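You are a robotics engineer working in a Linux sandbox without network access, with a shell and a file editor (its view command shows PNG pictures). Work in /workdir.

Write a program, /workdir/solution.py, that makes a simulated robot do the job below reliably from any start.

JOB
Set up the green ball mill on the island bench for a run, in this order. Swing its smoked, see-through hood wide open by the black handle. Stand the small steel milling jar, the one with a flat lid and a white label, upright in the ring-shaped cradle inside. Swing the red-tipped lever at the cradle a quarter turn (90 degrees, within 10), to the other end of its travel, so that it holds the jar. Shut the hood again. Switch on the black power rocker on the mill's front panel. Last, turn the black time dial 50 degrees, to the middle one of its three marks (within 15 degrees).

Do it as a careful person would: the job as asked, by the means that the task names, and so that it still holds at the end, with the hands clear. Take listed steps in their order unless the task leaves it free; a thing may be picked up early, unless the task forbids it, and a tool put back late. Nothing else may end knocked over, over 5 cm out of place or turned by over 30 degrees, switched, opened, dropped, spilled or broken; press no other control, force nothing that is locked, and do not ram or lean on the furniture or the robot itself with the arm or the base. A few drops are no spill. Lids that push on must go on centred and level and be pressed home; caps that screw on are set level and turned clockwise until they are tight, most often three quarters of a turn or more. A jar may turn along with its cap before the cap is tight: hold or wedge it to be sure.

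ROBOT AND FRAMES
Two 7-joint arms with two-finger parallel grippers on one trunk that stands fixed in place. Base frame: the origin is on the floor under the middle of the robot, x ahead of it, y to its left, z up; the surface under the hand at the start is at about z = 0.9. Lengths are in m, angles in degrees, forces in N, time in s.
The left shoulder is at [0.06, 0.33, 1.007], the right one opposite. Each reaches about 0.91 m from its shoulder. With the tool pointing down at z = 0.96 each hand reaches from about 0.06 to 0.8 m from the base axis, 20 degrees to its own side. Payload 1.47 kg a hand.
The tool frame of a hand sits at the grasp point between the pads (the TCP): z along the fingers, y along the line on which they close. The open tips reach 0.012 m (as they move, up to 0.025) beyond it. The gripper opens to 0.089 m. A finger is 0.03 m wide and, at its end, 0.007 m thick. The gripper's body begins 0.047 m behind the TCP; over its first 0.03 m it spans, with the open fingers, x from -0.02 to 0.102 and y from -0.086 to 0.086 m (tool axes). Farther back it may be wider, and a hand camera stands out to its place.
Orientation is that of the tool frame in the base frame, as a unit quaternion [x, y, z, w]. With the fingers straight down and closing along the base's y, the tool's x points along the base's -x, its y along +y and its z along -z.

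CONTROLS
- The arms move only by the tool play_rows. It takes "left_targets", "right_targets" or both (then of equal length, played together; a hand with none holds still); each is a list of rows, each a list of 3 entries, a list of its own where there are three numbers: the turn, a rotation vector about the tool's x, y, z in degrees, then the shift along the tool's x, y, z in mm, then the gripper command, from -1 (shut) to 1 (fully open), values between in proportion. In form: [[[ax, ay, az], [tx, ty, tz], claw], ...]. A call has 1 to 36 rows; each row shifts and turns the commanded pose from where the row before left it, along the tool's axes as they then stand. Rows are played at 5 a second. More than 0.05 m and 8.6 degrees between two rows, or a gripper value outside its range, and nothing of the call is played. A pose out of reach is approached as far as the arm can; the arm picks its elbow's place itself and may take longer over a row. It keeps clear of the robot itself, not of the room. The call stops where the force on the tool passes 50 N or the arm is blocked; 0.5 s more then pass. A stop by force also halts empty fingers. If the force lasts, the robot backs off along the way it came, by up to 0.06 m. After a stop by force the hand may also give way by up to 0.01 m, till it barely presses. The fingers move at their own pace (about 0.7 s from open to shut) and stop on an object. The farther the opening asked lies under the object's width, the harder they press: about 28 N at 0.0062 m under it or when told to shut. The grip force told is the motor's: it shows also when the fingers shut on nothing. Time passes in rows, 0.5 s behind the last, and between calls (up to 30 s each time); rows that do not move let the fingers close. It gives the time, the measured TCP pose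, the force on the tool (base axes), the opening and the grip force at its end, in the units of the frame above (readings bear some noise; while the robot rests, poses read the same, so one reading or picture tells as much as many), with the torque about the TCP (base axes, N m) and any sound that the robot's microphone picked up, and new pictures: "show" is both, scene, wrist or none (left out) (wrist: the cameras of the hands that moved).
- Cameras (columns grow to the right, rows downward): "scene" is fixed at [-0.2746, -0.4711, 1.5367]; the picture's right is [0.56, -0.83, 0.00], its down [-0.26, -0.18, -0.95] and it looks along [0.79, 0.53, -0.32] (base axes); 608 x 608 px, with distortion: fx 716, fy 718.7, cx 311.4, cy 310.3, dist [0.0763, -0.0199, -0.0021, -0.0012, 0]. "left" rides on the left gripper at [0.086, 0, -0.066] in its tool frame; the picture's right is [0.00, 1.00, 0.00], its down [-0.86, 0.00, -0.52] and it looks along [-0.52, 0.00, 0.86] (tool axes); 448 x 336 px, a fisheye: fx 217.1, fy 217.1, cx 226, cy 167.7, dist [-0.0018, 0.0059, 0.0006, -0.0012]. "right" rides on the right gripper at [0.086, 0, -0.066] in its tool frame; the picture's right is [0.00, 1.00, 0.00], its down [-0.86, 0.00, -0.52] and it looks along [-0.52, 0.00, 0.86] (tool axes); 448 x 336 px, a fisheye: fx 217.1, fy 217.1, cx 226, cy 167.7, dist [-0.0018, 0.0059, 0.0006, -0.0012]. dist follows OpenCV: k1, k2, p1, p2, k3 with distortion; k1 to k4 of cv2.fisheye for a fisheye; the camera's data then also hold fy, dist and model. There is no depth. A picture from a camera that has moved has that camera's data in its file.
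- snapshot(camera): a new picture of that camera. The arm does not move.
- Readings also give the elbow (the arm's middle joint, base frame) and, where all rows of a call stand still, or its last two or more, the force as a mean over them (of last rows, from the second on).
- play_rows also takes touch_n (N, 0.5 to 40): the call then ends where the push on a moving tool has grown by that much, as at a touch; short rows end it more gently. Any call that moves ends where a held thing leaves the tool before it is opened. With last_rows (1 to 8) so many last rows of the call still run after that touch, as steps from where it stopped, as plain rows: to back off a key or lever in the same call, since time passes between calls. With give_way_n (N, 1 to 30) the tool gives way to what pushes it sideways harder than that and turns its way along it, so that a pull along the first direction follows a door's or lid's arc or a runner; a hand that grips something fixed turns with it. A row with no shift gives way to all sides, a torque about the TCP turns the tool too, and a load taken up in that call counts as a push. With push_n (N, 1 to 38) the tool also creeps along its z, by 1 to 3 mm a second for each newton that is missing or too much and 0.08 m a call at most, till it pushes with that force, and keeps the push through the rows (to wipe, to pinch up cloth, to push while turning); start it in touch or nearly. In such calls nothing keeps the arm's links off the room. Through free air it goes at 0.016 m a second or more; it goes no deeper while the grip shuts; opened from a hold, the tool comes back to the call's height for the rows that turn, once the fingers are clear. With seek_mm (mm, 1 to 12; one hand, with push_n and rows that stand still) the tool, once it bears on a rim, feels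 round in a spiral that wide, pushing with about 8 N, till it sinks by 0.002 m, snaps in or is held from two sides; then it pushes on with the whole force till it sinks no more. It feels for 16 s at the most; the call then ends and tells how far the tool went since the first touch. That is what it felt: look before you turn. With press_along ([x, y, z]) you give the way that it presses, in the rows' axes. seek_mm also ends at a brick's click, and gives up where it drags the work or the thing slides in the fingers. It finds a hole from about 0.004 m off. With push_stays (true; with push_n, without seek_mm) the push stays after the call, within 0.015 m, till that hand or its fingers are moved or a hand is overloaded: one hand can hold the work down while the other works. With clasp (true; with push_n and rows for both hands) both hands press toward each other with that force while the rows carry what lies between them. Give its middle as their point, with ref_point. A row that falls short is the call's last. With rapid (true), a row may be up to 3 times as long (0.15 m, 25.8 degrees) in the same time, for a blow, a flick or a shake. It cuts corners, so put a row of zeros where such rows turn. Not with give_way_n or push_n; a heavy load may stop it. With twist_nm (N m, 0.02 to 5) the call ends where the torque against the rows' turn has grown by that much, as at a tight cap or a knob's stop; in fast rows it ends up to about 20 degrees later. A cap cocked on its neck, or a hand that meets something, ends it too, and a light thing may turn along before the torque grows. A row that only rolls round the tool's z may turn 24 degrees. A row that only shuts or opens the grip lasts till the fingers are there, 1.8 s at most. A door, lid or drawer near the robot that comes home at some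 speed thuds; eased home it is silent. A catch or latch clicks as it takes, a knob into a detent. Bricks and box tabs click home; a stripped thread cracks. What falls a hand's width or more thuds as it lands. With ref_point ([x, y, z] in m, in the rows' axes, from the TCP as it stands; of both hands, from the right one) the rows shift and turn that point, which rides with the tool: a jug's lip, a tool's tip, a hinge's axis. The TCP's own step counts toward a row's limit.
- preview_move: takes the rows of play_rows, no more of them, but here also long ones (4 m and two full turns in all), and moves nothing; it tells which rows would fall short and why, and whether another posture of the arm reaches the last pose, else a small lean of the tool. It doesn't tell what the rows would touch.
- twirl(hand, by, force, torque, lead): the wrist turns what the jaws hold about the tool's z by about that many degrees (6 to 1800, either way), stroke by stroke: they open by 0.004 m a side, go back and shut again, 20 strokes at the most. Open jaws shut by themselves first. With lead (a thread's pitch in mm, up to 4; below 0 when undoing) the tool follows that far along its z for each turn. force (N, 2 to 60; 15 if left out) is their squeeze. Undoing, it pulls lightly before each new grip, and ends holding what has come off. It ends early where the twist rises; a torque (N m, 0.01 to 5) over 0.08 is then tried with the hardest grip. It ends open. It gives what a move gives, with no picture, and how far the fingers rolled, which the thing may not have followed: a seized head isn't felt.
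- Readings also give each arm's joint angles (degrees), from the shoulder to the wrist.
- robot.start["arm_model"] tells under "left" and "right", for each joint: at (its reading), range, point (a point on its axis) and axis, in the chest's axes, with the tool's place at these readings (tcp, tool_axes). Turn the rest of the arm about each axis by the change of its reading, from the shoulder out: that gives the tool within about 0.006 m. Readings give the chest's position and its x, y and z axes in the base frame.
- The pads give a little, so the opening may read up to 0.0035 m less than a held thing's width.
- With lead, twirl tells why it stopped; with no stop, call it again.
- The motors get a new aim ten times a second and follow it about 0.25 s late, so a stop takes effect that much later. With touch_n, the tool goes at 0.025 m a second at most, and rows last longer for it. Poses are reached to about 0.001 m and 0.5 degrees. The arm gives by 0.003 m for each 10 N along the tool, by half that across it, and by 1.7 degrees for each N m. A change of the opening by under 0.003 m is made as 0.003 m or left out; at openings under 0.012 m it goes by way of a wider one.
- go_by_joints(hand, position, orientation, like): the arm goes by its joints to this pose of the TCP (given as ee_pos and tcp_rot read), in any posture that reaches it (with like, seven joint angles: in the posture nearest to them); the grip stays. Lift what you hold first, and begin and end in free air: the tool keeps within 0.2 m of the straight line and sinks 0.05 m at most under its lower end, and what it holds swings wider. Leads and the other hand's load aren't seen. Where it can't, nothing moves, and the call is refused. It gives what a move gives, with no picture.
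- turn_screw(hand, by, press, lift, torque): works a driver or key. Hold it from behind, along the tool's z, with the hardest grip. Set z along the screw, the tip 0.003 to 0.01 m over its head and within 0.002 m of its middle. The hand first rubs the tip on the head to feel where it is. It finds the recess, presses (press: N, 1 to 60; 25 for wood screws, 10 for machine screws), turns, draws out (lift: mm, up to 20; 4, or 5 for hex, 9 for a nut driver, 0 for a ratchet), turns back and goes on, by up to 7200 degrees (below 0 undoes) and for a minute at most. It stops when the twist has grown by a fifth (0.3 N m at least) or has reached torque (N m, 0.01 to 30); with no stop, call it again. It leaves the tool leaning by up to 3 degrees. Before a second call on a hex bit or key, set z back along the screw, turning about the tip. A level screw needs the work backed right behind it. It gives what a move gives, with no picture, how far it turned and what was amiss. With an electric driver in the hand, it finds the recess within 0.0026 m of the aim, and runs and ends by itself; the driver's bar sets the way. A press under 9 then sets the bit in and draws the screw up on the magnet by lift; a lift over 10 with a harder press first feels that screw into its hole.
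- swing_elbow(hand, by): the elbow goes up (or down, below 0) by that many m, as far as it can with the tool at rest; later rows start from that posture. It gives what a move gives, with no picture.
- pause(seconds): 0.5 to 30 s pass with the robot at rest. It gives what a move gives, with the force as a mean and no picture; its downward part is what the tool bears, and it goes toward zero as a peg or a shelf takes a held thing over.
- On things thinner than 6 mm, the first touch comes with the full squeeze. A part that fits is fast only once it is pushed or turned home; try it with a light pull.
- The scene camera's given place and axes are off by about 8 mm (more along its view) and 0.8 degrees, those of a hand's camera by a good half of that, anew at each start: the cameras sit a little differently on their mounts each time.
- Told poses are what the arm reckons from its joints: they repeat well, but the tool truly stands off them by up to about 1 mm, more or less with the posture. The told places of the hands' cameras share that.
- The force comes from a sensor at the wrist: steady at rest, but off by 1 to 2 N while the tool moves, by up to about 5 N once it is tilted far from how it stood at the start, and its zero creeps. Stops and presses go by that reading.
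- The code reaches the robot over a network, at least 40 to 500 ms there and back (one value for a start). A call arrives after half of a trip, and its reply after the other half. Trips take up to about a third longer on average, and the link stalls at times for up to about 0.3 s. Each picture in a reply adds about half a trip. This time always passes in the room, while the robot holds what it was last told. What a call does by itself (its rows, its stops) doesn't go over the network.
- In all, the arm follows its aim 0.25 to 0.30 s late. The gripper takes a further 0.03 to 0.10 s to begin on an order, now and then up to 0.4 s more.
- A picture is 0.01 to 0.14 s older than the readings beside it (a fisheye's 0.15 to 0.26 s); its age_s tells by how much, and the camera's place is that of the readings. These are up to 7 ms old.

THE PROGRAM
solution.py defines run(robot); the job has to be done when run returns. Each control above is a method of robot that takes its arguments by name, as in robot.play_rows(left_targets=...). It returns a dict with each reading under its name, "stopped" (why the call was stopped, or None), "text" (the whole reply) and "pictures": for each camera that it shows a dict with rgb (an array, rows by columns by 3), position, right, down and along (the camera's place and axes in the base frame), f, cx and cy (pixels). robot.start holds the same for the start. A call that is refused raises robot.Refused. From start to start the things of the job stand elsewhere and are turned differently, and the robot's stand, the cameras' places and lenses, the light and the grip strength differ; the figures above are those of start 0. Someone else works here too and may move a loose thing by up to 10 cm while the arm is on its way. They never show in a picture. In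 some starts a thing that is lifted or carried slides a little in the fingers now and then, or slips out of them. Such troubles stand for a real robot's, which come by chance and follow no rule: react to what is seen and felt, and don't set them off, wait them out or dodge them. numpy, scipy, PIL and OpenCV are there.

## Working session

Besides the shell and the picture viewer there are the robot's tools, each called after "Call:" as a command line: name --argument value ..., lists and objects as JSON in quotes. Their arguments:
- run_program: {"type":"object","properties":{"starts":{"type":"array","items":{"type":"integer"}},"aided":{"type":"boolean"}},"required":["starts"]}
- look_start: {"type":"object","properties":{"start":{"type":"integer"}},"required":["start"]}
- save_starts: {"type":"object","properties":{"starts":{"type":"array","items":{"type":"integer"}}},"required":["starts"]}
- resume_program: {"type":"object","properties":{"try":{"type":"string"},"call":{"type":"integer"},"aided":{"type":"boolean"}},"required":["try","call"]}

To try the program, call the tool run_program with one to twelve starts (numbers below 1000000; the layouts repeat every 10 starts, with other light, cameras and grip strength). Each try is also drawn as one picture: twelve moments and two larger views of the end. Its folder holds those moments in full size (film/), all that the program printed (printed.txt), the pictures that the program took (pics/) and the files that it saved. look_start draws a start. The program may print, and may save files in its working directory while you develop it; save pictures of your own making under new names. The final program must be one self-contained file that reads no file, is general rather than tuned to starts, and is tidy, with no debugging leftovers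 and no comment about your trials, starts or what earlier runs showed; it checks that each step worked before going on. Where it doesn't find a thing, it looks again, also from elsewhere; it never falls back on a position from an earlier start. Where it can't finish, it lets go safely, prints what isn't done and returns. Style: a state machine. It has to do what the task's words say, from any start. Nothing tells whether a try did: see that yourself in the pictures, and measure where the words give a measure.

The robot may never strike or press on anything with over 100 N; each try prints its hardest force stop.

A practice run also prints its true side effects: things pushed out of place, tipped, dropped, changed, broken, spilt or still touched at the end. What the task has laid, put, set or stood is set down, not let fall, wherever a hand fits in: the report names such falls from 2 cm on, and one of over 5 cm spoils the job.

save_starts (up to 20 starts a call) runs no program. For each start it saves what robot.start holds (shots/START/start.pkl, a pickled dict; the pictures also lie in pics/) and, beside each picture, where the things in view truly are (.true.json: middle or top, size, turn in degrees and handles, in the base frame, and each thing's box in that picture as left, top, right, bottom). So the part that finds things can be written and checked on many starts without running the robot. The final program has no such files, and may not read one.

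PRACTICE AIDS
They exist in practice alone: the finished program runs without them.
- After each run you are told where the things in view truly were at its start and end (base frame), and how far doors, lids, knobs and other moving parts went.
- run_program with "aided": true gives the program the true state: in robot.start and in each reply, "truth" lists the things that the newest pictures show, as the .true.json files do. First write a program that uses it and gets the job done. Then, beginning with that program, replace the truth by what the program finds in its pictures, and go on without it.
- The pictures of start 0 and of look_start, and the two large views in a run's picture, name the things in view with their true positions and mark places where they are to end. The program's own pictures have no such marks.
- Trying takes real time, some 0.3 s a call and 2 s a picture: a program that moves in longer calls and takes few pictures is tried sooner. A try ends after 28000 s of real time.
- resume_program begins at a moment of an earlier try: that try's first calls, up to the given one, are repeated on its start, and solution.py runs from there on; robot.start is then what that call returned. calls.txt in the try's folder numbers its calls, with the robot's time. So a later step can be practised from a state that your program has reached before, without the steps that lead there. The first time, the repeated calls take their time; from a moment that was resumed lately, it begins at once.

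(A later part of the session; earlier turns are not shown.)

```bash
        arm.move(*(handle_grip(a, pitch) for a in np.linspace(start, near, 35)[1:]))
        arm.move(*(handle_grip(a, pitch) for a in np.linspace(near, goal + 3 * way, 26)[1:]), touch=8)
        held = arm.holds(HANDLE_THICKNESS)
        arm.grip(0.028)
        arm.move(backed(handle_grip(goal, pitch), 0.05), step=0.015)
        angle = hood_angle(arm.look())
        print("hood", angle, held)

    def open_hood(self):
        self.swing_hood(0, HOOD_OPEN)
        self.right.move(BESIDE_OPEN_HOOD)
        return State.CHECK_CRADLE

    def check_cradle(self):
        self.right.move(DECK_LOOK, opening=FULL_OPENING)
        view = self.right.look()
        self.cradle = empty_cradle(view)
        print("cradle", self.cradle, lever_angle(view))
        if self.cradle is None:
            raise Setback("the cradle's ring is not seen")
        return State.FIND_JAR

    def find_jar(self):
        arm, views = self.right, []
        for pose in JAR_LOOKS:
            if arm.reaches(pose):
                arm.move(pose, opening=FULL_OPENING)
                views = views[-1:] + [arm.look()]
                self.jar = find_jar(views, self.bench) if len(views) > 1 else None
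                if self.jar is not None:
                    print("jar", self.jar)
                    self.jar_views = views
                    return State.PICK_JAR
        raise Setback("the jar is not seen")

    def see_jar_again(self):
        jar, (share,) = fit_jar([self.right.look()], self.jar, self.bench)
        print("again", jar, share)
        if share < 0.5:
            return False
        self.jar = jar
        return True

    def pick_jar(self):
        arm = self.right
        if self.jar.axis[2] < 0.7:
            raise Setback("the jar is not upright")
        options = []
        for pitch, yaw, opening in product((60, 52), range(-30, 91, 15), (0.08, 0.066)):
            grip = lid_grip(self.jar, pitch, yaw)
            room = min(room_for_hand(backed(grip, back), opening) for back in (0, 0.03, 0.06))
            if room > 0.005:
                cost = abs(pitch - 60) + 0.1 * abs(yaw - 40) + 200 * (0.08 - opening) + 1000 * max(0.018 - room, 0)
                options.append((cost, pitch, yaw, opening))
        for _, pitch, yaw, opening in sorted(options)[:12]:
            if arm.reaches(backed(lid_grip(self.jar, pitch, yaw), -0.01)):
                break
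        else:
            raise Setback("no grip on the jar is in reach")
        print("grip", pitch, yaw, opening)
        arm.move(backed(lid_grip(self.jar, pitch, yaw), 0.05, up=0.02), opening=opening)
        if not self.see_jar_again():
            return State.FIND_JAR
        grip = lid_grip(self.jar, pitch, yaw)
        if arm.move(backed(grip, 0.03), grip, step=0.008, touch=6) or not self.see_jar_again():
            arm.move(backed(grip, 0.05, up=0.02))
            return State.FIND_JAR
        arm.grip(0)
        if not arm.holds(2 * LID_RADIUS):
            raise Setback("the fingers missed the jar")
        self.pitch = pitch
        self.hold = (self.jar.middle - arm.pose.position) @ arm.pose.axes * (1, 0, 1)
        print("hold", self.hold)
        return State.SEAT_JAR

    def seat_jar(self):
        arm = self.right
        foot = self.jar.middle - JAR_HEIGHT / 2 * Z

        def at(place, yaw):
            return carrying(vec(*place), aim(self.pitch, yaw), self.hold)

        arm.move(backed(arm.pose, 0, up=0.02), step=0.01)
        low = BENCH_Z + 0.02
        front = min(foot[0], MILL_FOOT_X - 0.04)
        arm.move(Pose(arm.pose.position + (front - foot[0]) * X, arm.pose.axes),
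                 at((front, 0.26, low), 20), at((-0.295, 0.26, low), 30), at((-0.295, 0.26, 0.02), 30),
                 at((-0.2, 0.16, 0.02), 45), at((-0.14, 0.09, 0.02), 60), step=0.03)
        view = arm.look()
        held = Jar(arm.pose.position + arm.pose.axes @ self.hold, Z)
        jar, (share,) = fit_jar([view], held, self.bench, freedom=(0.01, 0.01, 0.01))
        print("in hand", jar.middle - held.middle, share)
        above = self.cradle + (CRADLE_DEPTH + 0.01) * Z
        arm.move(at(above + 0.06 * Y, 60), at(above, 60), step=0.02)
        touched = arm.move(at(self.cradle - 0.008 * Z, 60), step=0.003, touch=5)
        height = arm.pose.position[2] - at(self.cradle, 60).position[2]
        print("seat", touched, height)
        if not arm.holds(2 * LID_RADIUS) or height > 0.015:
            raise Setback("the jar did not go in")
        arm.grip(0.056)
        arm.move(backed(arm.pose, 0.015, up=0.04), step=0.015)
        arm.move(DECK_LOOK, opening=0)
        jar, (share,) = fit_jar([arm.look()], Jar(self.cradle + JAR_HEIGHT / 2 * Z, Z), self.bench)
        print("seated", jar.middle, share)
        return State.SWING_LEVER

    def swing_lever(self):
        arm = self.right
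        start = lever_push(-14)
        arm.move(backed(start, 0.01, up=0.035), opening=0)
        arm.move(start, step=0.01)
        arm.move(*(lever_push(a) for a in np.arange(-10, 81, 4)))
        arm.move(*(lever_push(a) for a in np.arange(82, 112, 1.5)), touch=8)
        arm.move(backed(lever_push(70), 0, up=0.005), step=0.01)
        arm.move(DECK_LOOK)
        print("lever", lever_angle(arm.look()))
        return State.SHUT_HOOD

    def shut_hood(self):
        self.right.move(BESIDE_OPEN_HOOD, opening=0.03)
        self.swing_hood(HOOD_OPEN, 0)
        return State.SWITCH_ON

    def switch_on(self):
        arm = self.right
        arm.move(rocker_push(0.08), opening=0)
        print("lit", display_lit(arm.look()))
        for force in (12, 22, 34):
            arm.move(rocker_push(ROCKER_HEIGHT + 0.008), step=0.02)
            arm.move(rocker_push(ROCKER_HEIGHT - 0.016), step=0.001, touch=force)
            arm.move(rocker_push(0.08), step=0.02)
            if display_lit(arm.look()):
                return State.TURN_DIAL
        raise Setback("the display stays blank")

    def turn_dial(self):
        arm = self.left
        self.right.move(READY, in_frame(self.right.frame, Pose(vec(0.28, -0.48, 1.31), aim(65, -10))))
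        arm.move(Pose(vec(0.27, 0.08, 1.30), aim(60, -15)), opening=0.05)
        arm.frame = self.right.frame
        arm.move(Pose(on_panel(0.07, 0.02, 0.10), aim(35, -10)))
        views = [arm.look()]
        _, arm.mount, share = fit_panel(views, arm.frame, arm.mount, frame_known=True)
        print("left", arm.mount, share, pointer_angle(views[0]))
        arm.move(backed(dial_grip(-25), 0.045))
        print("pointer", pointer_angle(arm.look()))
        arm.move(dial_grip(-25), step=0.008, touch=8)
        arm.grip(0)
        arm.move(dial_grip(25), turn=4)
        arm.grip(0.05)
        arm.move(backed(dial_grip(25), 0.045), step=0.015)
        print("pointer", pointer_angle(arm.look()))
        arm.move(Pose(on_panel(0.07, 0.02, 0.10), aim(35, -10)))
        print("pointer", pointer_angle(arm.look()))
        return State.DONE


def run(robot):
    Job(robot).run()
E
cat > dev/wrap.py <<'E'


# ================= development wrapper =================
import pickle as _pk, time as _tm, traceback as _tb
np.set_printoptions(precision=4, suppress=True, linewidth=200)
class _Proxy:
    def __init__(s, r): s._r=r; s.start=r.start; s.Refused=r.Refused; s.log=[('start',{},r.start)]; s.n=0
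    def __getattr__(s, name):
        f=getattr(s._r,name)
        def g(**k):
            s.n+=1
            rep=f(**k); s.log.append((name,k,rep))
            if name=='play_rows':
                h='left' if 'left_targets' in k else 'right'
                heard=[l for l in rep['text'].split('\n') if l.startswith('heard')]
                print(f"   #{s.n} {h[0]} n{len(k[h+'_targets'])} t{rep['time_s']} p{rep[h+'_ee_pos']} F{rep[h+'_wrist_force']} w{rep[h+'_width']} g{rep[h+'_grip_force']} q{[round(a) for a in rep[h+'_joint angles']]} e{[round(a,2) for a in rep[h+'_elbow']]}", *heard, rep['stopped'] or '')
            elif name=='preview_move':
                if 'short' in rep['text']: print(f'   #{s.n} preview',rep['text'][:140])
            elif name=='snapshot':
                T={t['name']:t for t in rep.get('truth') or []}
                j=T.get('milling jar')
                print(f'   #{s.n} snap',{n.split()[-1]:T[n].get('now') for n in T if 'mill ' in n and 'now' in T[n] and 'button' not in n}, (j['centre'],j['tilt'],j['yaw']) if j else '')
            return rep
        return g
_run=run
def run(robot):
    p=_Proxy(robot); t0=_tm.process_time()
    try: _run(p)
    except Exception: print(_tb.format_exc()); raise
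    finally:
        _pk.dump(p.log,open('log.pkl','wb')); print('cpu',round(_tm.process_time()-t0,1))
E
cat > mk.sh <<'E'
#!/bin/sh
cd /workdir && cat dev/core.py dev/wrap.py > solution.py && python3 -c "import ast;ast.parse(open('solution.py').read())"
E
chmod +x mk.sh; ./mk.sh
cat > dev/t7.py <<'E'
import sys,time; sys.path.insert(0,'dev'); sys.path.insert(0,'.')
from core import *
import pickle
np.set_printoptions(precision=4, suppress=True, linewidth=200)
L={r:pickle.load(open(f'runs/{r}_start0/log.pkl','rb')) for r in ('002','003','004','005')}
def V(r,i):
    l=L[r][i]; s=l['state']; return View(l['pic'],Pose(vec(*s['right_ee_pos']),Rotation.from_quat(s['right_tcp_rot']).as_matrix()),s['right_width'])
vs=[V('002',0)]; t=time.time(); fr,m=search_mill(vs[0]); print(fr,m,time.time()-t); mo=np.zeros(6)
for r,i in [(None,0),('002',2),('002',5),('002',7),('003',0)]:
    if r: vs.append(V(r,i))
    t=time.time(); fr,mo,sh=fit_panel(vs,fr,mo); print(fr,mo,sh,time.time()-t)
b=bench_colour(vs); print(np.exp(b))
W=lambda r,i:V(r,i).place(fr,mo)
print('hood',[hood_angle(W(*a)) for a in [('003',0),('005',7),('005',13),('002',2),('002',0)]])
print('lever',[lever_angle(W(*a)) for a in [('003',6),('003',7),('005',6),('005',0),('002',0)]])
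print('cradle',[empty_cradle(W(*a)) for a in [('003',6),('003',7),('004',17),('005',6),('002',0)]])
print('lit',[display_lit(W(*a)) for a in [('005',14),('005',17),('002',2)]])
print('pointer',[pointer_angle(W(*a)) for a in [('005',18),('005',25),('002',2),('002',4)]])
for a in [[('004',0),('004',1)],[('002',0),('002',5)],[('005',6),('005',14)]]:
    t=time.time(); v=[W(*x) for x in a]; c=search_jar(v,b); print(a,time.time()-t)
    for j in c:
        for s in (1,-1):
            jj,sh=fit_jar(v,Jar(j.middle,s*j.axis),b); print('   ',j.middle+fr[:3],jj.middle+fr[:3],jj.axis,np.array(sh))
J=Jar(vec(0.424,0.217,0.929)-fr[:3],Z)
for i in (2,5,6,7): jj,sh=fit_jar([W('004',i)],J,b); print(jj.middle+fr[:3],sh)
print(fit_jar([W('004',17)],Jar(CRADLE+0.029*Z,Z),b),fit_jar([W('003',7)],Jar(CRADLE+0.029*Z,Z),b))
E
python3 dev/t7.py
```

```text
[ 0.724 -0.094  1.04   0.   ] 0.90722036 0.3058600425720215
[ 0.7236 -0.0937  1.0376 -0.2125] [ 0.     -0.0004 -0.0095 -0.0046  0.0013 -0.0002] 0.9583333333333334 0.05773520469665527
[ 0.7227 -0.0921  1.0371 -0.2607] [-0.0013  0.0006 -0.0094 -0.0021 -0.0009 -0.0007] 0.951048951048951 0.0598299503326416
[ 0.7223 -0.0898  1.0401 -0.1535] [-0.0023 -0.0001 -0.0123 -0.0016 -0.003  -0.0028] 0.9440559440559441 0.07834744453430176
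[ 0.7219 -0.0895  1.0404 -0.0598] [-0.0022 -0.0002 -0.0127 -0.0032 -0.0032 -0.0043] 0.951048951048951 0.09513592720031738
[ 0.722  -0.0895  1.0404 -0.0656] [-0.0023 -0.     -0.0127 -0.0022 -0.0029 -0.0045] 0.951048951048951 0.10783934593200684
[155.4485 142.6671 121.0011]
hood [np.float64(-0.75), np.float64(79.75), np.float64(-0.5), np.float64(-0.5), np.float64(0.0)]
lever [np.float64(-0.43735267737412425), np.float64(-1.3010542927886402), np.float64(89.58284780344083), None, None]
cradle [array([-0.1226,  0.0003,  0.004 ]), array([-0.1231, -0.0001,  0.004 ]), None, None, array([-0.1223,  0.    ,  0.004 ])]
lit [np.False_, np.True_, np.False_]
pointer [np.float64(-47.92332870035136), np.float64(-0.7956314182653093), np.float64(-49.1768648545559), np.float64(-46.11291165681574)]
[('004', 0), ('004', 1)] 1.5295612812042236
    [0.424  0.2165 0.9294] [0.4225 0.2158 0.9294] [0. 0. 1.] [0.954  0.8861]
    [0.424  0.2165 0.9294] [0.4241 0.217  0.9294] [ 0.  0. -1.] [0.5465 0.6793]
    [0.424  0.2205 0.9214] [0.4229 0.2165 0.9214] [0.2358 0.9718 0.    ] [0.5048 0.4428]
    [0.424  0.2205 0.9214] [0.4232 0.2176 0.9214] [-0.3138 -0.9495  0.    ] [0.4742 0.4897]
    [0.424  0.2165 0.9214] [0.4228 0.2161 0.9214] [0.3941 0.9191 0.    ] [0.3882 0.5674]
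    [0.424  0.2165 0.9214] [0.4231 0.2178 0.9214] [-0.3244 -0.9459  0.    ] [0.4655 0.5015]
[('002', 0), ('002', 5)] 1.26409912109375
    [0.424  0.2245 0.9214] [0.4242 0.2256 0.9214] [0.1838 0.983  0.    ] [0.6561 0.3466]
    [0.424  0.2245 0.9214] [0.4244 0.2277 0.9214] [-0.2624 -0.9649  0.    ] [0.6044 0.4966]
    [0.424  0.2205 0.9294] [0.4225 0.2152 0.9294] [0. 0. 1.] [0.8192 0.8919]
    [0.424  0.2205 0.9294] [0.4228 0.218  0.9294] [ 0.  0. -1.] [0.6031 0.5751]
    [0.44   0.2485 0.9214] [0.4376 0.2446 0.9214] [0.9541 0.2994 0.    ] [0.3632 0.225 ]
    [0.44   0.2485 0.9214] [0.4387 0.2485 0.9214] [-0.897 -0.442  0.   ] [0.4097 0.2016]
[('005', 6), ('005', 14)] 1.041935682296753
    [0.38   0.2405 0.9214] [0.3808 0.2438 0.9214] [-0.6085  0.7936  0.    ] [0.6145 0.7686]
    [0.38   0.2405 0.9214] [0.3792 0.2455 0.9214] [ 0.542  -0.8404  0.    ] [0.462  0.6002]
    [0.376  0.2365 0.9214] [0.3755 0.2375 0.9214] [-0.3316  0.9434  0.    ] [0.4976 0.5722]
    [0.376  0.2365 0.9214] [0.3752 0.2422 0.9214] [ 0.3537 -0.9354  0.    ] [0.3963 0.552 ]
    [0.38   0.2285 0.9214] [0.3766 0.2291 0.9214] [-0.947   0.3211  0.    ] [0.2888 0.5356]
    [0.38   0.2285 0.9214] [0.3758 0.2268 0.9214] [ 0.947  -0.3213  0.    ] [0.3855 0.5552]
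[0.423  0.2166 0.929 ] [np.float64(1.0)]
[0.4235 0.2169 0.929 ] [np.float64(0.994482480749792)]
[0.4232 0.217  0.929 ] [np.float64(0.840909827032362)]
[0.4233 0.2171 0.929 ] [np.float64(0.7835794509178182)]
(Jar(middle=array([-0.1219,  0.0006,  0.033 ]), axis=array([0., 0., 1.])), [np.float64(0.9002157828476017)]) (Jar(middle=array([-0.1242, -0.0001,  0.033 ]), axis=array([0., 0., 1.])), [np.float64(0.9852540377113554)])
```

Call:
run_program --starts '[3,7]' --aided true

```text
start 3: the program ran to its end; ended at 171 s after 90 calls; force stops 0; side effects: none; picture: runs/007_start3/film.png
truly, at the start (base frame, m): mill hood middle [0.562, -0.04, 1.103], turned to -0.0 degrees (shut 0.0, open 80.0); milling jar middle [0.328, 0.162, 0.929], turned -78.0 degrees; ball mill power switch middle [0.406, 0.06, 0.987], turned to -7.0 degrees (shut -7.0, open 7.0); ball mill time dial middle [0.4, -0.15, 0.984], turned to -0.0 degrees (shut 0.0, open 100.0); pellet press pump handle middle [0.469, 0.32, 1.182], turned to -0.0 degrees (shut 0.0, open 30.0); pellet press ram middle [0.55, 0.46, 1.016], slid to -0.0 (shut 0.0, open 0.012); ball mill start button middle [0.408, -0.212, 0.986], slid to -0.0 (shut 0.0, open 0.003); pellet press release valve middle [0.406, 0.4, 0.957], turned to 90.0 degrees (shut 0.0, open 90.0); powder vial middle [0.31, -0.448, 0.93], turned -90.0 degrees; stirring rod middle [0.29, 0.4, 0.903], turned -88.0 degrees; balance pan middle [0.546, -0.52, 0.993], turned -90.0 degrees; lab balance tare button middle [0.426, -0.58, 0.961], slid to -0.0 (shut 0.0, open 0.002); lab balance side door middle [0.545, -0.621, 1.092], slid to 0.0 (shut 0.0, open 0.108); micro spatula middle [0.31, -0.124, 0.901], turned -84.0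 degrees
truly, at the end (base frame, m): mill hood middle [0.562, -0.04, 1.103], turned to -0.0 degrees (shut 0.0, open 80.0); ball mill power switch middle [0.406, 0.06, 0.988], turned to 7.0 degrees (shut -7.0, open 7.0); ball mill time dial middle [0.4, -0.15, 0.984], turned to 51.8 degrees (shut 0.0, open 100.0); ball mill start button middle [0.408, -0.212, 0.986], slid to -0.0 (shut 0.0, open 0.003); micro spatula middle [0.31, -0.124, 0.901], turned -84.0 degrees; powder vial middle [0.31, -0.448, 0.93], turned -90.0 degrees; lab balance side door middle [0.545, -0.621, 1.092], slid to 0.0 (shut 0.0, open 0.108); lab balance tare button middle [0.426, -0.58, 0.961], slid to -0.0 (shut 0.0, open 0.002); balance pan middle [0.546, -0.52, 0.993], turned -90.0 degrees
truly, parts that move: mill hood turns from 0 (shut) to 80 (open) degrees: -0 at the start, -0 to 80 on the way, -0 at the end; ball mill power switch turns from -7 (shut) to 7 (open) degrees: -7 at the start, -7 to 7 on the way, 7 at the end; ball mill time dial turns from 0 (shut) to 100 (open) degrees: -0 at the start, -0 to 51.8 on the way, 51.8 at the end; pellet press pump handle turns from 0 (shut) to 30 (open) degrees: -0 at the start, -0 to -0 on the way, -0 at the end; pellet press ram slides from 0 (shut) to 12 (open) mm: -0 at the start, -0 to -0 on the way, -0 at the end; ball mill start button slides from 0 (shut) to 3 (open) mm: -0 at the start, -0 to -0 on the way, -0 at the end; pellet press release valve turns from 0 (shut) to 90 (open) degrees: 90 at the start, 90 to 90 on the way, 90 at the end; lab balance tare button slides from 0 (shut) to 2 (open) mm: -0 at the start, -0 to -0 on the way, -0 at the end
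.009] F[2.1, 0.1, 2.1] w0.0 g22.9 q[-20, -42, 75, 133, 4, 33, 58] e[-0.1, -0.22, 1.23] 
   #74 r n26 t142.4 p[0.3814, 0.0597, 1.0041] F[1.6, -0.1, 3.0] w0.0 g22.3 q[-22, -41, 76, 133, 3, 32, 58] e[-0.09, -0.21, 1.24] heard: click stopped in row 15 (right hand): the force on the tool changed by as much as was asked; the commanded pose now lies on the row's line, as far along as the tool got
   #75 r n5 t144.2 p[0.3213, 0.0607, 1.0398] F[2.0, -0.1, 2.5] w0.0 g22.5 q[-8, -46, 68, 133, 5, 42, 58] e[-0.13, -0.25, 1.23] 
   #76 snap {'hood': -0.0, 'switch': 7.0, 'dial': -0.0} ([0.549, -0.039, 1.073], 0, -63.0)
STATE turn the time dial
   #77 r n19 t149.0 p[0.279, -0.4791, 1.3123] F[0.9, 0.4, 1.4] w0.0 g22.8 q[5, -46, -17, 99, -12, 100, -4] e[-0.11, -0.36, 1.25] 
   #78 l n11 t152.0 p[0.2694, 0.0804, 1.2997] F[0.2, -0.2, 0.5] w0.0499 g0.1 q[10, -42, 24, 101, 8, 89, 20] e[-0.1, 0.34, 1.26] 
   #79 l n10 t154.7 p[0.3349, -0.1093, 1.0464] F[0.4, -0.2, 0.3] w0.0499 g0.0 q[-15, -50, 75, 133, 7, 27, 54] e[-0.14, 0.22, 1.2] 
   #80 snap {'hood': -0.0, 'switch': 7.0, 'dial': -0.0} ([0.549, -0.039, 1.073], 0, -63.0)
left [-0.0009  0.0012 -0.0025 -0.0001  0.011   0.0014] 1.0 -49.32963472747307
   #81 l n5 t157.4 p[0.3441, -0.1502, 1.018] F[0.2, -0.1, 0.3] w0.0499 g0.1 q[-29, -45, 90, 120, -16, 36, 108] e[-0.1, 0.18, 1.21] 
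   #82 snap {'hood': -0.0, 'switch': 7.0, 'dial': -0.0} ([0.549, -0.039, 1.073], 0, -63.0)
pointer -49.82459838158757
   #83 l n7 t160.5 p[0.3832, -0.1499, 0.9946] F[0.0, -0.3, 0.3] w0.0499 g0.0 q[-37, -45, 95, 120, -18, 30, 109] e[-0.08, 0.16, 1.21] 
   #84 l n1 t161.9 p[0.3829, -0.149, 0.9944] F[-0.4, 0.8, 0.4] w0.0223 g27.8 q[-37, -45, 95, 120, -18, 30, 109] e[-0.08, 0.16, 1.21] 
   #85 l n14 t165.4 p[0.3827, -0.15, 0.9943] F[-1.6, 3.2, 0.7] w0.0223 g27.8 q[-40, -36, 100, 118, -35, 35, 71] e[-0.04, 0.18, 1.24] heard: click 
   #86 l n1 t167.0 p[0.3827, -0.15, 0.9943] F[0.5, -0.1, 0.3] w0.0499 g0.0 q[-40, -36, 100, 118, -35, 35, 71] e[-0.04, 0.18, 1.24] 
   #87 l n4 t168.5 p[0.344, -0.1506, 1.0178] F[0.4, -0.4, 0.1] w0.0499 g0.1 q[-30, -33, 95, 119, -35, 41, 70] e[-0.06, 0.2, 1.25] 
   #88 snap {'hood': -0.0, 'switch': 7.0, 'dial': 51.8} ([0.549, -0.039, 1.073], 0, -63.0)
pointer 3.208130889105217
   #89 l n4 t170.4 p[0.3346, -0.1092, 1.0469] F[0.3, -0.5, 0.2] w0.0499 g0.1 q[-6, -32, 69, 132, -31, 30, 81] e[-0.07, 0.27, 1.27] 
   #90 snap {'hood': -0.0, 'switch': 7.0, 'dial': 51.8} ([0.549, -0.039, 1.073], 0, -63.0)
pointer -1.5657152569124702
cpu 3.4

start 7: the program ran to its end; ended at 186 s after 90 calls; force stops 0; side effects: none; picture: runs/007_start7/film.png
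truly, at the start (base frame, m): mill hood middle [0.662, -0.14, 1.103], turned to -0.0 degrees (shut 0.0, open 80.0); milling jar middle [0.457, 0.0, 0.929], turned -18.0 degrees; ball mill power switch middle [0.506, -0.04, 0.987], turned to -7.0 degrees (shut -7.0, open 7.0); ball mill time dial middle [0.5, -0.25, 0.984], turned to -0.0 degrees (shut 0.0, open 100.0); pellet press pump handle middle [0.569, 0.22, 1.182], turned to -0.0 degrees (shut 0.0, open 30.0); pellet press release valve middle [0.506, 0.3, 0.957], turned to 90.0 degrees (shut 0.0, open 90.0); ball mill start button middle [0.508, -0.312, 0.986], slid to -0.0 (shut 0.0, open 0.003); pellet press ram middle [0.65, 0.36, 1.016], slid to -0.0 (shut 0.0, open 0.012); stirring rod middle [0.39, 0.3, 0.903], turned -88.0 degrees; micro spatula middle [0.41, -0.224, 0.901], turned -84.0 degrees; pellet die middle [0.42, 0.55, 0.935], turned -90.0 degrees; powder vial middle [0.41, -0.566, 0.93], turned -90.0 degrees; polished weld mount middle [0.41, 0.64, 0.909], turned -90.0 degrees
truly, at the end (base frame, m): mill hood middle [0.662, -0.14, 1.103], turned to -0.0 degrees (shut 0.0, open 80.0); ball mill power switch middle [0.506, -0.04, 0.988], turned to 7.0 degrees (shut -7.0, open 7.0); ball mill time dial middle [0.5, -0.25, 0.984], turned to 51.2 degrees (shut 0.0, open 100.0); ball mill start button middle [0.508, -0.312, 0.986], slid to -0.0 (shut 0.0, open 0.003); micro spatula middle [0.41, -0.224, 0.901], turned -84.0 degrees; powder vial middle [0.41, -0.566, 0.93], turned -90.0 degrees
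truly, parts that move: mill hood turns from 0 (shut) to 80 (open) degrees: -0 at the start, -0 to 80 on the way, -0 at the end; ball mill power switch turns from -7 (shut) to 7 (open) degrees: -7 at the start, -7 to 7 on the way, 7 at the end; ball mill time dial turns from 0 (shut) to 100 (open) degrees: -0 at the start, -0 to 51.2 on the way, 51.2 at the end; pellet press pump handle turns from 0 (shut) to 30 (open) degrees: -0 at the start, -0 to -0 on the way, -0 at the end; pellet press release valve turns from 0 (shut) to 90 (open) degrees: 90 at the start, 90 to 90 on the way, 90 at the end; ball mill start button slides from 0 (shut) to 3 (open) mm: -0 at the start, -0 to -0 on the way, -0 at the end; pellet press ram slides from 0 (shut) to 12 (open) mm: -0 at the start, -0 to -0 on the way, -0 at the end; mill jar clamp turns from 0 (shut) to 90 (open) degrees: 0 at the start, 0 to 90 on the way, 90 at the end
73 r n5 t149.9 p[0.4744, -0.0402, 1.008] F[-0.2, 0.6, 0.1] w0.0 g19.9 q[-96, 15, 142, 134, -67, 43, 91] e[0.09, -0.37, 1.3] 
   #74 r n24 t153.8 p[0.4812, -0.0394, 1.0044] F[-1.1, 0.0, 2.3] w0.0 g21.8 q[-96, 14, 141, 134, -69, 41, 92] e[0.09, -0.36, 1.3] heard: click stopped in row 15 (right hand): the force on the tool changed by as much as was asked; the commanded pose now lies on the row's line, as far along as the tool got
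   #75 r n5 t155.7 p[0.4214, -0.0405, 1.0399] F[0.1, 0.6, 0.4] w0.0 g19.7 q[-93, 26, 148, 138, -65, 55, 91] e[0.08, -0.42, 1.29] 
   #76 snap {'hood': -0.0, 'switch': 7.0, 'dial': -0.0} ([0.65, -0.139, 1.073], 0, 43.0)
STATE turn the time dial
   #77 r n17 t160.6 p[0.2803, -0.4791, 1.3108] F[0.2, 0.3, 0.2] w0.0 g19.2 q[-116, 61, 163, 94, -46, 123, 30] e[-0.03, -0.55, 1.19] 
   #78 l n11 t163.7 p[0.2701, 0.0797, 1.2998] F[0.4, 0.3, -0.4] w0.05 g0.0 q[-33, -59, 28, 98, 38, 103, -6] e[-0.12, 0.19, 1.2] 
   #79 l n12 t168.4 p[0.4339, -0.2101, 1.0476] F[0.6, 0.1, -0.3] w0.05 g0.1 q[35, 19, 37, 100, -75, 57, 98] e[0.15, 0.23, 1.27] 
   #80 snap {'hood': -0.0, 'switch': 7.0, 'dial': -0.0} ([0.65, -0.139, 1.073], 0, 43.0)
left [-0.0023  0.0029  0.0084 -0.0076  0.0084  0.006 ] 1.0 -47.3351694764226
   #81 l n5 t170.9 p[0.4443, -0.2496, 1.0163] F[0.6, -0.2, -0.5] w0.05 g0.1 q[48, 34, 32, 84, -82, 72, 131] e[0.18, 0.16, 1.22] 
   #82 snap {'hood': -0.0, 'switch': 7.0, 'dial': -0.0} ([0.65, -0.139, 1.073], 0, 43.0)
pointer -47.99200709604916
   #83 l n7 t174.3 p[0.4826, -0.2497, 0.9951] F[0.5, -0.2, -0.4] w0.05 g0.1 q[46, 38, 30, 81, -84, 69, 130] e[0.19, 0.16, 1.21] 
   #84 l n1 t175.8 p[0.4822, -0.25, 0.9951] F[-2.3, 0.7, -0.3] w0.0225 g28.6 q[46, 38, 30, 80, -84, 69, 130] e[0.19, 0.15, 1.21] 
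   #85 l n14 t179.4 p[0.4822, -0.2498, 0.995] F[-4.6, 1.5, 0.6] w0.0225 g28.3 q[46, 38, 30, 81, -84, 69, 80] e[0.19, 0.16, 1.21] heard: click 
   #86 l n1 t181.2 p[0.4822, -0.2498, 0.9951] F[0.5, -0.2, -0.4] w0.05 g0.1 q[46, 38, 30, 81, -84, 69, 80] e[0.19, 0.16, 1.21] 
   #87 l n4 t182.8 p[0.4459, -0.2496, 1.0164] F[0.7, -0.2, -0.5] w0.05 g0.0 q[48, 34, 31, 84, -81, 72, 81] e[0.17, 0.16, 1.22] 
   #88 snap {'hood': -0.0, 'switch': 7.0, 'dial': 51.2} ([0.65, -0.139, 1.073], 0, 43.0)
pointer 4.414365853204936
   #89 l n4 t185.0 p[0.4333, -0.2095, 1.0467] F[0.5, 0.1, -0.3] w0.05 g0.1 q[38, 19, 34, 99, -74, 56, 98] e[0.15, 0.23, 1.27] 
   #90 snap {'hood': -0.0, 'switch': 7.0, 'dial': 51.2} ([0.65, -0.139, 1.073], 0, 43.0)
pointer 0.984805349641977
cpu 3.6
```

```bash
cd /workdir && head -112 runs/007_start7/printed.txt | cut -c1-190 | sed 's/stopped in row/STOP/; s/(right hand): the force on.*//'; grep -v '^   #' runs/007_start3/printed.txt | cut -c1-160; grep -h 'heard\|preview' runs/007_start3/printed.txt | cut -c1-170
```

```text
STATE raise the hands
   #1 l n10 t2.8 p[0.2398, 0.4596, 1.3297] F[0.1, 0.0, 0.3] w0.0887 g0.0 q[-87, -28, 22, 72, 14, 133, 123] e[0.07, 0.24, 1.29] 
   #2 l n25 t8.6 p[0.24, 0.4603, 1.3301] F[-0.2, 0.0, 0.2] w0.0887 g0.0 q[-35, -23, -1, 73, 0, 130, -35] e[0.01, 0.29, 1.3] 
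   #3 r n6 t10.7 p[0.2596, -0.3601, 1.3299] F[0.3, -0.3, -0.3] w0.0887 g0.1 q[57, -33, -23, 73, -18, 136, -156] e[0.01, -0.44, 1.28] 
   #4 r n25 t16.6 p[0.2595, -0.36, 1.3298] F[-0.1, 0.0, 0.0] w0.0887 g0.0 q[-3, -26, -2, 75, -1, 131, -6] e[-0.02, -0.33, 1.29] 
STATE find the mill
   #5 r n8 t19.1 p[0.3204, -0.1201, 1.2191] F[0.0, -0.2, 0.3] w0.0887 g0.1 q[-3, -64, 31, 131, 12, 64, 22] e[-0.18, -0.29, 1.18] 
   #6 snap {'hood': -0.0, 'switch': -7.0, 'dial': -0.0} ([0.457, 0.0, 0.929], 0, -18.0)
coarse [ 0.772 -0.136  1.04   0.   ] 0.9595259
fit [ 0.7702 -0.1372  1.0405 -0.025 ] [-0.      0.0001  0.0019 -0.0001  0.0047 -0.0012] 0.9932432432432432
   #8 r n5 t22.2 p[0.4201, -0.1367, 1.1003] F[-0.4, 0.5, 0.4] w0.0887 g0.1 q[-7, -54, 38, 150, 15, 32, 21] e[-0.15, -0.27, 1.21] 
   #9 snap {'hood': -0.0, 'switch': -7.0, 'dial': -0.0} ([0.457, 0.0, 0.929], 0, -18.0)
fit [ 0.77   -0.1389  1.0406 -0.2797] [-0.      0.0003  0.002   0.0002  0.0053  0.0025] 0.9527027027027027
   #11 r n7 t26.0 p[0.4116, -0.0168, 1.0615] F[0.2, 0.4, 0.3] w0.0887 g0.0 q[-24, -65, 74, 140, -8, 30, 103] e[-0.16, -0.18, 1.15] 
   #12 snap {'hood': -0.0, 'switch': -7.0, 'dial': -0.0} ([0.457, 0.0, 0.929], 0, -18.0)
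fit [ 0.7717 -0.139   1.0414 -0.268 ] [ 0.0005 -0.0015  0.0018  0.0004  0.0045  0.0023] 0.9459459459459459
   #14 r n12 t30.2 p[0.4318, -0.097, 1.1314] F[0.0, 0.6, 0.2] w0.0887 g0.1 q[44, -39, -10, 143, -18, 31, -5] e[-0.04, -0.44, 1.27] 
   #15 snap {'hood': -0.0, 'switch': -7.0, 'dial': -0.0} ([0.457, 0.0, 0.929], 0, -18.0)
fit [ 0.773  -0.1411  1.0391 -0.2318] [ 0.0028 -0.002   0.0043  0.0011  0.0043  0.0018] 0.9527027027027027
   #17 r n10 t34.0 p[0.4471, -0.1284, 1.1259] F[-0.2, 0.2, 0.0] w0.0887 g0.1 q[20, -36, 23, 145, -69, 43, 6] e[-0.07, -0.35, 1.27] 
   #18 snap {'hood': -0.0, 'switch': -7.0, 'dial': -0.0} ([0.457, 0.0, 0.929], 0, -18.0)
fit [ 0.7726 -0.1403  1.0401 -0.0844] [ 0.0024 -0.0022  0.0032  0.      0.0049 -0.0004] 0.9459459459459459
STATE open the hood
   #20 r n2 t36.3 p[0.4658, -0.1316, 1.1212] F[-0.2, 0.5, 0.2] w0.03 g0.1 q[17, -33, 22, 144, -73, 41, 8] e[-0.06, -0.35, 1.28] 
   #21 snap {'hood': -0.0, 'switch': -7.0, 'dial': -0.0} ([0.457, 0.0, 0.929], 0, -18.0)
hood -0.5 30
   #22 r n8 t39.9 p[0.512, -0.1427, 1.1038] F[-0.2, 0.7, 0.2] w0.03 g0.1 q[12, -25, 21, 140, -82, 37, 14] e[-0.02, -0.33, 1.29] 
   #23 r n1 t41.4 p[0.512, -0.1427, 1.1042] F[0.3, 0.7, 1.4] w0.01 g27.8 q[12, -25, 21, 140, -83, 37, 14] e[-0.02, -0.33, 1.29] 
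   #24 r n35 t49.3 p[0.7497, -0.1429, 1.3003] F[-3.2, 1.4, -2.9] w0.0095 g28.6 q[14, 20, 12, 63, -49, 52, -43] e[0.2, -0.28, 1.26] 
   #25 r n26 t53.8 p[0.7771, -0.1427, 1.3003] F[-0.4, 1.0, -1.1] w0.0095 g27.6 q[16, 29, 12, 51, -48, 55, -47] e[0.24, -0.27, 1.24] STOP 18 
   #26 r n1 t55.0 p[0.7771, -0.1427, 1.3004] F[-0.2, 0.3, 0.0] w0.0285 g0.1 q[16, 29, 12, 51, -48, 55, -47] e[0.24, -0.27, 1.24] 
   #27 r n5 t56.9 p[0.7365, -0.1321, 1.3262] F[-0.1, 0.9, 0.4] w0.0285 g0.0 q[17, 21, 13, 58, -48, 57, -46] e[0.2, -0.28, 1.26] 
   #28 snap {'hood': 80.0, 'clamp': 0.0, 'switch': -7.0, 'dial': -0.0, 'arm': 0.0} ([0.457, 0.0, 0.929], 0, -18.0)
hood 80.0 True
   #29 r n5 t59.3 p[0.6024, -0.141, 1.3206] F[-0.3, 0.5, 0.5] w0.0285 g0.0 q[11, -12, 12, 100, -30, 39, -32] e[0.05, -0.32, 1.3] 
STATE see the open cradle
   #30 r n9 t62.0 p[0.5876, -0.1392, 1.1746] F[0.1, 0.1, -0.3] w0.0887 g0.0 q[14, -15, 5, 121, 4, 26, -3] e[0.04, -0.33, 1.3] 
   #31 snap {'hood': 80.0, 'clamp': 0.0, 'switch': -7.0, 'dial': -0.0, 'arm': 0.0} ([0.457, 0.0, 0.929], 0, -18.0)
cradle [-0.1228  0.      0.004 ] -0.7346051479857459
STATE find the jar
   #33 r n5 t64.9 p[0.4528, -0.1394, 1.1399] F[0.0, 0.3, 0.3] w0.0887 g0.0 q[12, -38, 14, 139, 1, 36, 11] e[-0.08, -0.35, 1.27] 
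   #34 snap {'hood': 80.0, 'clamp': 0.0, 'switch': -7.0, 'dial': -0.0, 'arm': 0.0} ([0.457, 0.0, 0.929], 0, -18.0)
   #36 r n6 t67.8 p[0.4326, 0.0504, 1.0902] F[0.2, 0.2, -0.4] w0.0887 g0.1 q[18, -19, 28, 134, -1, 18, 14] e[0.0, -0.32, 1.3] 
   #37 snap {'hood': 80.0, 'switch': -7.0, 'dial': -0.0, 'arm': 0.0} ([0.457, 0.0, 0.929], 0, -18.0)
jar Jar(middle=array([-0.3178,  0.1399, -0.111 ]), axis=array([0., 0., 1.]))
STATE pick up the jar
grip 60 0 0.08
   #39 r n6 t72.9 p[0.4236, -0.0007, 1.0252] F[-0.1, 0.1, 0.4] w0.08 g0.2 q[-2, -18, 48, 128, -13, 43, 55] e[0.01, -0.29, 1.3] 
   #40 snap {'hood': 80.0, 'switch': -7.0, 'dial': -0.0, 'arm': 0.0} ([0.457, 0.0, 0.929], 0, -18.0)
again Jar(middle=array([-0.3162,  0.1401, -0.111 ]), axis=array([0., 0., 1.])) 0.9652790448914573
   #41 r n10 t77.3 p[0.449, 0.0005, 0.9622] F[-0.3, 0.1, 0.0] w0.08 g0.1 q[-10, -7, 55, 130, -28, 35, 66] e[0.06, -0.29, 1.3] 
   #42 snap {'hood': 80.0, 'switch': -7.0, 'dial': -0.0} ([0.457, 0.0, 0.929], 0, -18.0)
again Jar(middle=array([-0.3155,  0.1396, -0.111 ]), axis=array([0., 0., 1.])) 0.8234740073959796
   #43 r n1 t79.9 p[0.4491, 0.0003, 0.9623] F[-0.6, 0.4, 0.1] w0.0435 g27.4 q[-10, -7, 55, 130, -28, 35, 66] e[0.06, -0.29, 1.3] 
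hold [-0.0095  0.      0.0328]
STATE stand the jar in the cradle
   #44 r n4 t81.6 p[0.4495, 0.0002, 0.9822] F[-0.7, 0.0, -2.7] w0.0435 g27.7 q[-8, -9, 53, 129, -23, 38, 62] e[0.05, -0.29, 1.3] 
   #45 r n22 t86.8 p[0.6287, -0.0562, 1.122] F[0.4, 0.0, -3.1] w0.0435 g27.9 q[-36, 28, 73, 86, -14, 58, -27] e[0.21, -0.38, 1.26] 
   #46 snap {'hood': 80.0, 'switch': -7.0, 'dial': -0.0, 'arm': 0.0} ([0.632, -0.049, 1.089], 0, 43.0)
in hand [-0.0004 -0.0003 -0.0043] 0.8433979117747743
   #47 r n7 t89.7 p[0.6462, -0.1466, 1.146] F[-0.2, 0.1, -2.8] w0.0435 g27.9 q[-47, 29, 77, 82, -11, 65, -36] e[0.2, -0.41, 1.26] 
   #48 r n17 t93.8 p[0.646, -0.1468, 1.1064] F[0.1, 0.6, -2.6] w0.0435 g27.6 q[-50, 29, 77, 90, -10, 59, -37] e[0.2, -0.41, 1.26] STOP 16 
seat True 8.417776887725825e-05
   #49 r n1 t95.1 p[0.6462, -0.1469, 1.1066] F[0.0, 0.7, -0.2] w0.056 g0.0 q[-50, 29, 77, 90, -10, 59, -37] e[0.2, -0.41, 1.26] 
   #50 r n5 t97.0 p[0.6421, -0.1533, 1.1594] F[-0.2, 0.4, -0.9] w0.056 g0.1 q[-48, 27, 77, 82, -9, 67, -37] e[0.19, -0.4, 1.26] 
   #51 r n7 t99.2 p[0.5876, -0.1399, 1.1744] F[0.3, 0.4, -0.1] w0.0 g22.9 q[-115, 20, 140, 120, -28, 29, 19] e[0.06, -0.4, 1.3] 
   #52 snap {'hood': 80.0, 'clamp': 0.0, 'switch': -7.0, 'dial': -0.0, 'arm': 0.0001} ([0.65, -0.14, 1.073], 0, 43.0)
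seated [-0.1262  0.      0.033 ] 0.7618061756903561
STATE swing the lever
   #53 r n5 t101.8 p[0.588, -0.235, 1.1704] F[0.2, 0.2, -0.2] w0.0 g23.1 q[-98, 53, 115, 129, -25, 20, -24] e[0.08, -0.55, 1.2] 
   #54 r n6 t103.9 p[0.594, -0.2289, 1.1308] F[0.2, 0.1, 0.0] w0.0 g22.4 q[-96, 52, 110, 133, -26, 14, -26] e[0.09, -0.56, 1.2] 
   #55 r n24 t109.6 p[0.613, -0.1602, 1.1328] F[-8.3, -7.7, 3.4] w0.0 g22.3 q[-85, 42, 105, 129, -24, 6, -20] e[0.13, -0.51, 1.23] 
   #56 r n21 t113.2 p[0.6256, -0.1474, 1.1316] F[-4.7, -2.7, 1.8] w0.0 g22.5 q[-80, 41, 102, 126, -23, 6, -21] e[0.14, -0.5, 1.24] STOP 13 
   #57 r n4 t115.0 p[0.6101, -0.1583, 1.1328] F[0.3, 0.4, -0.1] w0.0 g22.5 q[-86, 42, 106, 130, -24, 5, -20] e[0.12, -0.51, 1.23] 
   #58 r n5 t116.9 p[0.5879, -0.1399, 1.1753] F[0.3, 0.9, -0.4] w0.0 g22.8 q[-116, 19, 141, 120, -27, 29, 19] e[0.06, -0.4, 1.3] 
   #59 snap {'hood': 80.0, 'clamp': 90.0, 'switch': -7.0, 'dial': -0.0, 'arm': -0.0} ([0.65, -0.139, 1.073], 0, 43.0)
lever 89.56455819954262
STATE shut the hood
   #60 r n9 t120.1 p[0.6028, -0.1404, 1.3208] F[-0.2, 0.4, 0.0] w0.03 g0.0 q[-113, 14, 145, 98, -48, 46, -22] e[0.07, -0.37, 1.3] 
   #62 r n5 t122.5 p[0.7358, -0.1329, 1.3273] F[-0.3, 0.6, 0.1] w0.03 g0.1 q[-129, -24, 140, 60, -20, 49, -56] e[0.18, -0.23, 1.26] 
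   #63 snap {'hood': 80.0, 'clamp': 90.0, 'switch': -7.0, 'dial': -0.0, 'arm': -0.0} ([0.65, -0.139, 1.073], 0, 43.0)
hood 80.25 30
   #64 r n8 t126.0 p[0.7774, -0.1428, 1.3025] F[-0.1, 0.4, -0.1] w0.03 g0.0 q[-136, -31, 141, 54, -13, 47, -60] e[0.22, -0.23, 1.24] 
   #65 r n1 t127.3 p[0.777, -0.1426, 1.3013] F[-3.9, 0.2, 0.1] w0.01 g28.3 q[-136, -32, 141, 53, -13, 48, -59] e[0.22, -0.22, 1.23] 
   #66 r n35 t135.2 p[0.5187, -0.1428, 1.1319] F[-2.7, 3.4, 2.9] w0.01 g28.0 q[-110, 27, 154, 137, -92, 58, 10] e[0.05, -0.42, 1.29] 
   #67 r n26 t140.3 p[0.5111, -0.1425, 1.105] F[0.9, 1.7, 1.0] w0.01 g27.8 q[-109, 26, 153, 140, -94, 60, 14] e[0.05, -0.42, 1.29] STOP 21 
   #68 r n1 t141.6 p[0.511, -0.1425, 1.1049] F[-0.3, 0.5, 0.2] w0.0285 g0.0 q[-109, 26, 153, 140, -94, 60, 14] e[0.05, -0.42, 1.29] 
   #69 r n5 t143.5 p[0.4664, -0.1326, 1.1209] F[-0.1, 0.7, 0.0] w0.0285 g0.1 q[-104, 33, 158, 143, -89, 69, 12] e[0.05, -0.45, 1.28] 
   #70 snap {'hood': -0.0, 'switch': -7.0, 'dial': -0.0} ([0.65, -0.139, 1.073], 0, 43.0)
hood -0.5 True
STATE switch on the power
   #71 r n13 t147.5 p[0.4204, -0.0387, 1.0411] F[-0.1, 0.0, 0.3] w0.0 g20.4 q[-94, 25, 150, 138, -64, 54, 91] e[0.08, -0.42, 1.29] 
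   #72 snap {'hood': -0.0, 'switch': -7.0, 'dial': -0.0} ([0.65, -0.139, 1.073], 0, 43.0)
lit False
   #73 r n5 t149.9 p[0.4744, -0.0402, 1.008] F[-0.2, 0.6, 0.1] w0.0 g19.9 q[-96, 15, 142, 134, -67, 43, 91] e[0.09, -0.37, 1.3] 
   #74 r n24 t153.8 p[0.4812, -0.0394, 1.0044] F[-1.1, 0.0, 2.3] w0.0 g21.8 q[-96, 14, 141, 134, -69, 41, 92] e[0.09, -0.36, 1.3] heard: click STOP 15 
   #75 r n5 t155.7 p[0.4214, -0.0405, 1.0399] F[0.1, 0.6, 0.4] w0.0 g19.7 q[-93, 26, 148, 138, -65, 55, 91] e[0.08, -0.42, 1.29] 
   #76 snap {'hood': -0.0, 'switch': 7.0, 'dial': -0.0} ([0.65, -0.139, 1.073], 0, 43.0)
STATE turn the time dial
   #77 r n17 t160.6 p[0.2803, -0.4791, 1.3108] F[0.2, 0.3, 0.2] w0.0 g19.2 q[-116, 61, 163, 94, -46, 123, 30] e[-0.03, -0.55, 1.19] 
   #78 l n11 t163.7 p[0.2701, 0.0797, 1.2998] F[0.4, 0.3, -0.4] w0.05 g0.0 q[-33, -59, 28, 98, 38, 103, -6] e[-0.12, 0.19, 1.2] 
   #79 l n12 t168.4 p[0.4339, -0.2101, 1.0476] F[0.6, 0.1, -0.3] w0.05 g0.1 q[35, 19, 37, 100, -75, 57, 98] e[0.15, 0.23, 1.27] 
   #80 snap {'hood': -0.0, 'switch': 7.0, 'dial': -0.0} ([0.65, -0.139, 1.073], 0, 43.0)
left [-0.0023  0.0029  0.0084 -0.0076  0.0084  0.006 ] 1.0 -47.3351694764226
   #81 l n5 t170.9 p[0.4443, -0.2496, 1.0163] F[0.6, -0.2, -0.5] w0.05 g0.1 q[48, 34, 32, 84, -82, 72, 131] e[0.18, 0.16, 1.22] 
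   #82 snap {'hood': -0.0, 'switch': 7.0, 'dial': -0.0} ([0.65, -0.139, 1.073], 0, 43.0)
pointer -47.99200709604916
   #83 l n7 t174.3 p[0.4826, -0.2497, 0.9951] F[0.5, -0.2, -0.4] w0.05 g0.1 q[46, 38, 30, 81, -84, 69, 130] e[0.19, 0.16, 1.21] 
   #84 l n1 t175.8 p[0.4822, -0.25, 0.9951] F[-2.3, 0.7, -0.3] w0.0225 g28.6 q[46, 38, 30, 80, -84, 69, 130] e[0.19, 0.15, 1.21] 
   #85 l n14 t179.4 p[0.4822, -0.2498, 0.995] F[-4.6, 1.5, 0.6] w0.0225 g28.3 q[46, 38, 30, 81, -84, 69, 80] e[0.19, 0.16, 1.21] heard: click 
   #86 l n1 t181.2 p[0.4822, -0.2498, 0.9951] F[0.5, -0.2, -0.4] w0.05 g0.1 q[46, 38, 30, 81, -84, 69, 80] e[0.19, 0.16, 1.21] 
   #87 l n4 t182.8 p[0.4459, -0.2496, 1.0164] F[0.7, -0.2, -0.5] w0.05 g0.0 q[48, 34, 31, 84, -81, 72, 81] e[0.17, 0.16, 1.22] 
STATE raise the hands
STATE find the mill
coarse [ 0.676 -0.04   1.04   0.   ] 0.9099025
fit [ 0.6768 -0.0433  1.0411  0.0555] [-0.      0.0003  0.0044 -0.0007  0.0088 -0.0022] 0.9864864864864865
fit [ 0.6768 -0.0399  1.0408  0.1601] [ 0.      0.0001  0.005  -0.0012  0.0007 -0.0036] 0.8986486486486487
fit [ 0.6735 -0.0416  1.0397  0.006 ] [ 0.0011  0.0033  0.0049 -0.0024  0.0005 -0.0013] 0.9054054054054054
fit [ 0.6722 -0.0397  1.0415  0.0043] [-0.0005  0.004   0.0027 -0.0026 -0.0005 -0.0015] 0.9054054054054054
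fit [ 0.6726 -0.0405  1.0403 -0.1271] [ 0.0001  0.0043  0.0037 -0.0017 -0.0015  0.0003] 0.9121621621621622
STATE open the hood
hood -0.75 30
hood 79.75 True
STATE see the open cradle
cradle [-0.123   0.0002  0.004 ] -0.9271320182300329
STATE find the jar
jar Jar(middle=array([-0.3451,  0.2014, -0.111 ]), axis=array([0., 0., 1.]))
STATE pick up the jar
grip 60 45 0.08
again Jar(middle=array([-0.3453,  0.2016, -0.111 ]), axis=array([0., 0., 1.])) 1.0
again Jar(middle=array([-0.3445,  0.2021, -0.111 ]), axis=array([0., 0., 1.])) 0.9686655666800341
hold [-0.0087  0.      0.0326]
STATE stand the jar in the cradle
in hand [-0.0004  0.0004 -0.0038] 0.796434068730757
seat True -0.0002051120781497301
seated [-0.125  -0.0015  0.033 ] 0.6836641480720136
STATE swing the lever
lever 89.3413494330441
STATE shut the hood
hood 79.75 30
hood -0.75 True
STATE switch on the power
lit False
STATE turn the time dial
left [-0.0009  0.0012 -0.0025 -0.0001  0.011   0.0014] 1.0 -49.32963472747307
pointer -49.82459838158757
pointer 3.208130889105217
pointer -1.5657152569124702
cpu 3.4
   #74 r n26 t142.4 p[0.3814, 0.0597, 1.0041] F[1.6, -0.1, 3.0] w0.0 g22.3 q[-22, -41, 76, 133, 3, 32, 58] e[-0.09, -0.21, 1.24] heard: click stopped in row 15 (right han
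   #85 l n14 t165.4 p[0.3827, -0.15, 0.9943] F[-1.6, 3.2, 0.7] w0.0223 g27.8 q[-40, -36, 100, 118, -35, 35, 71] e[-0.04, 0.18, 1.24] heard: click 
```

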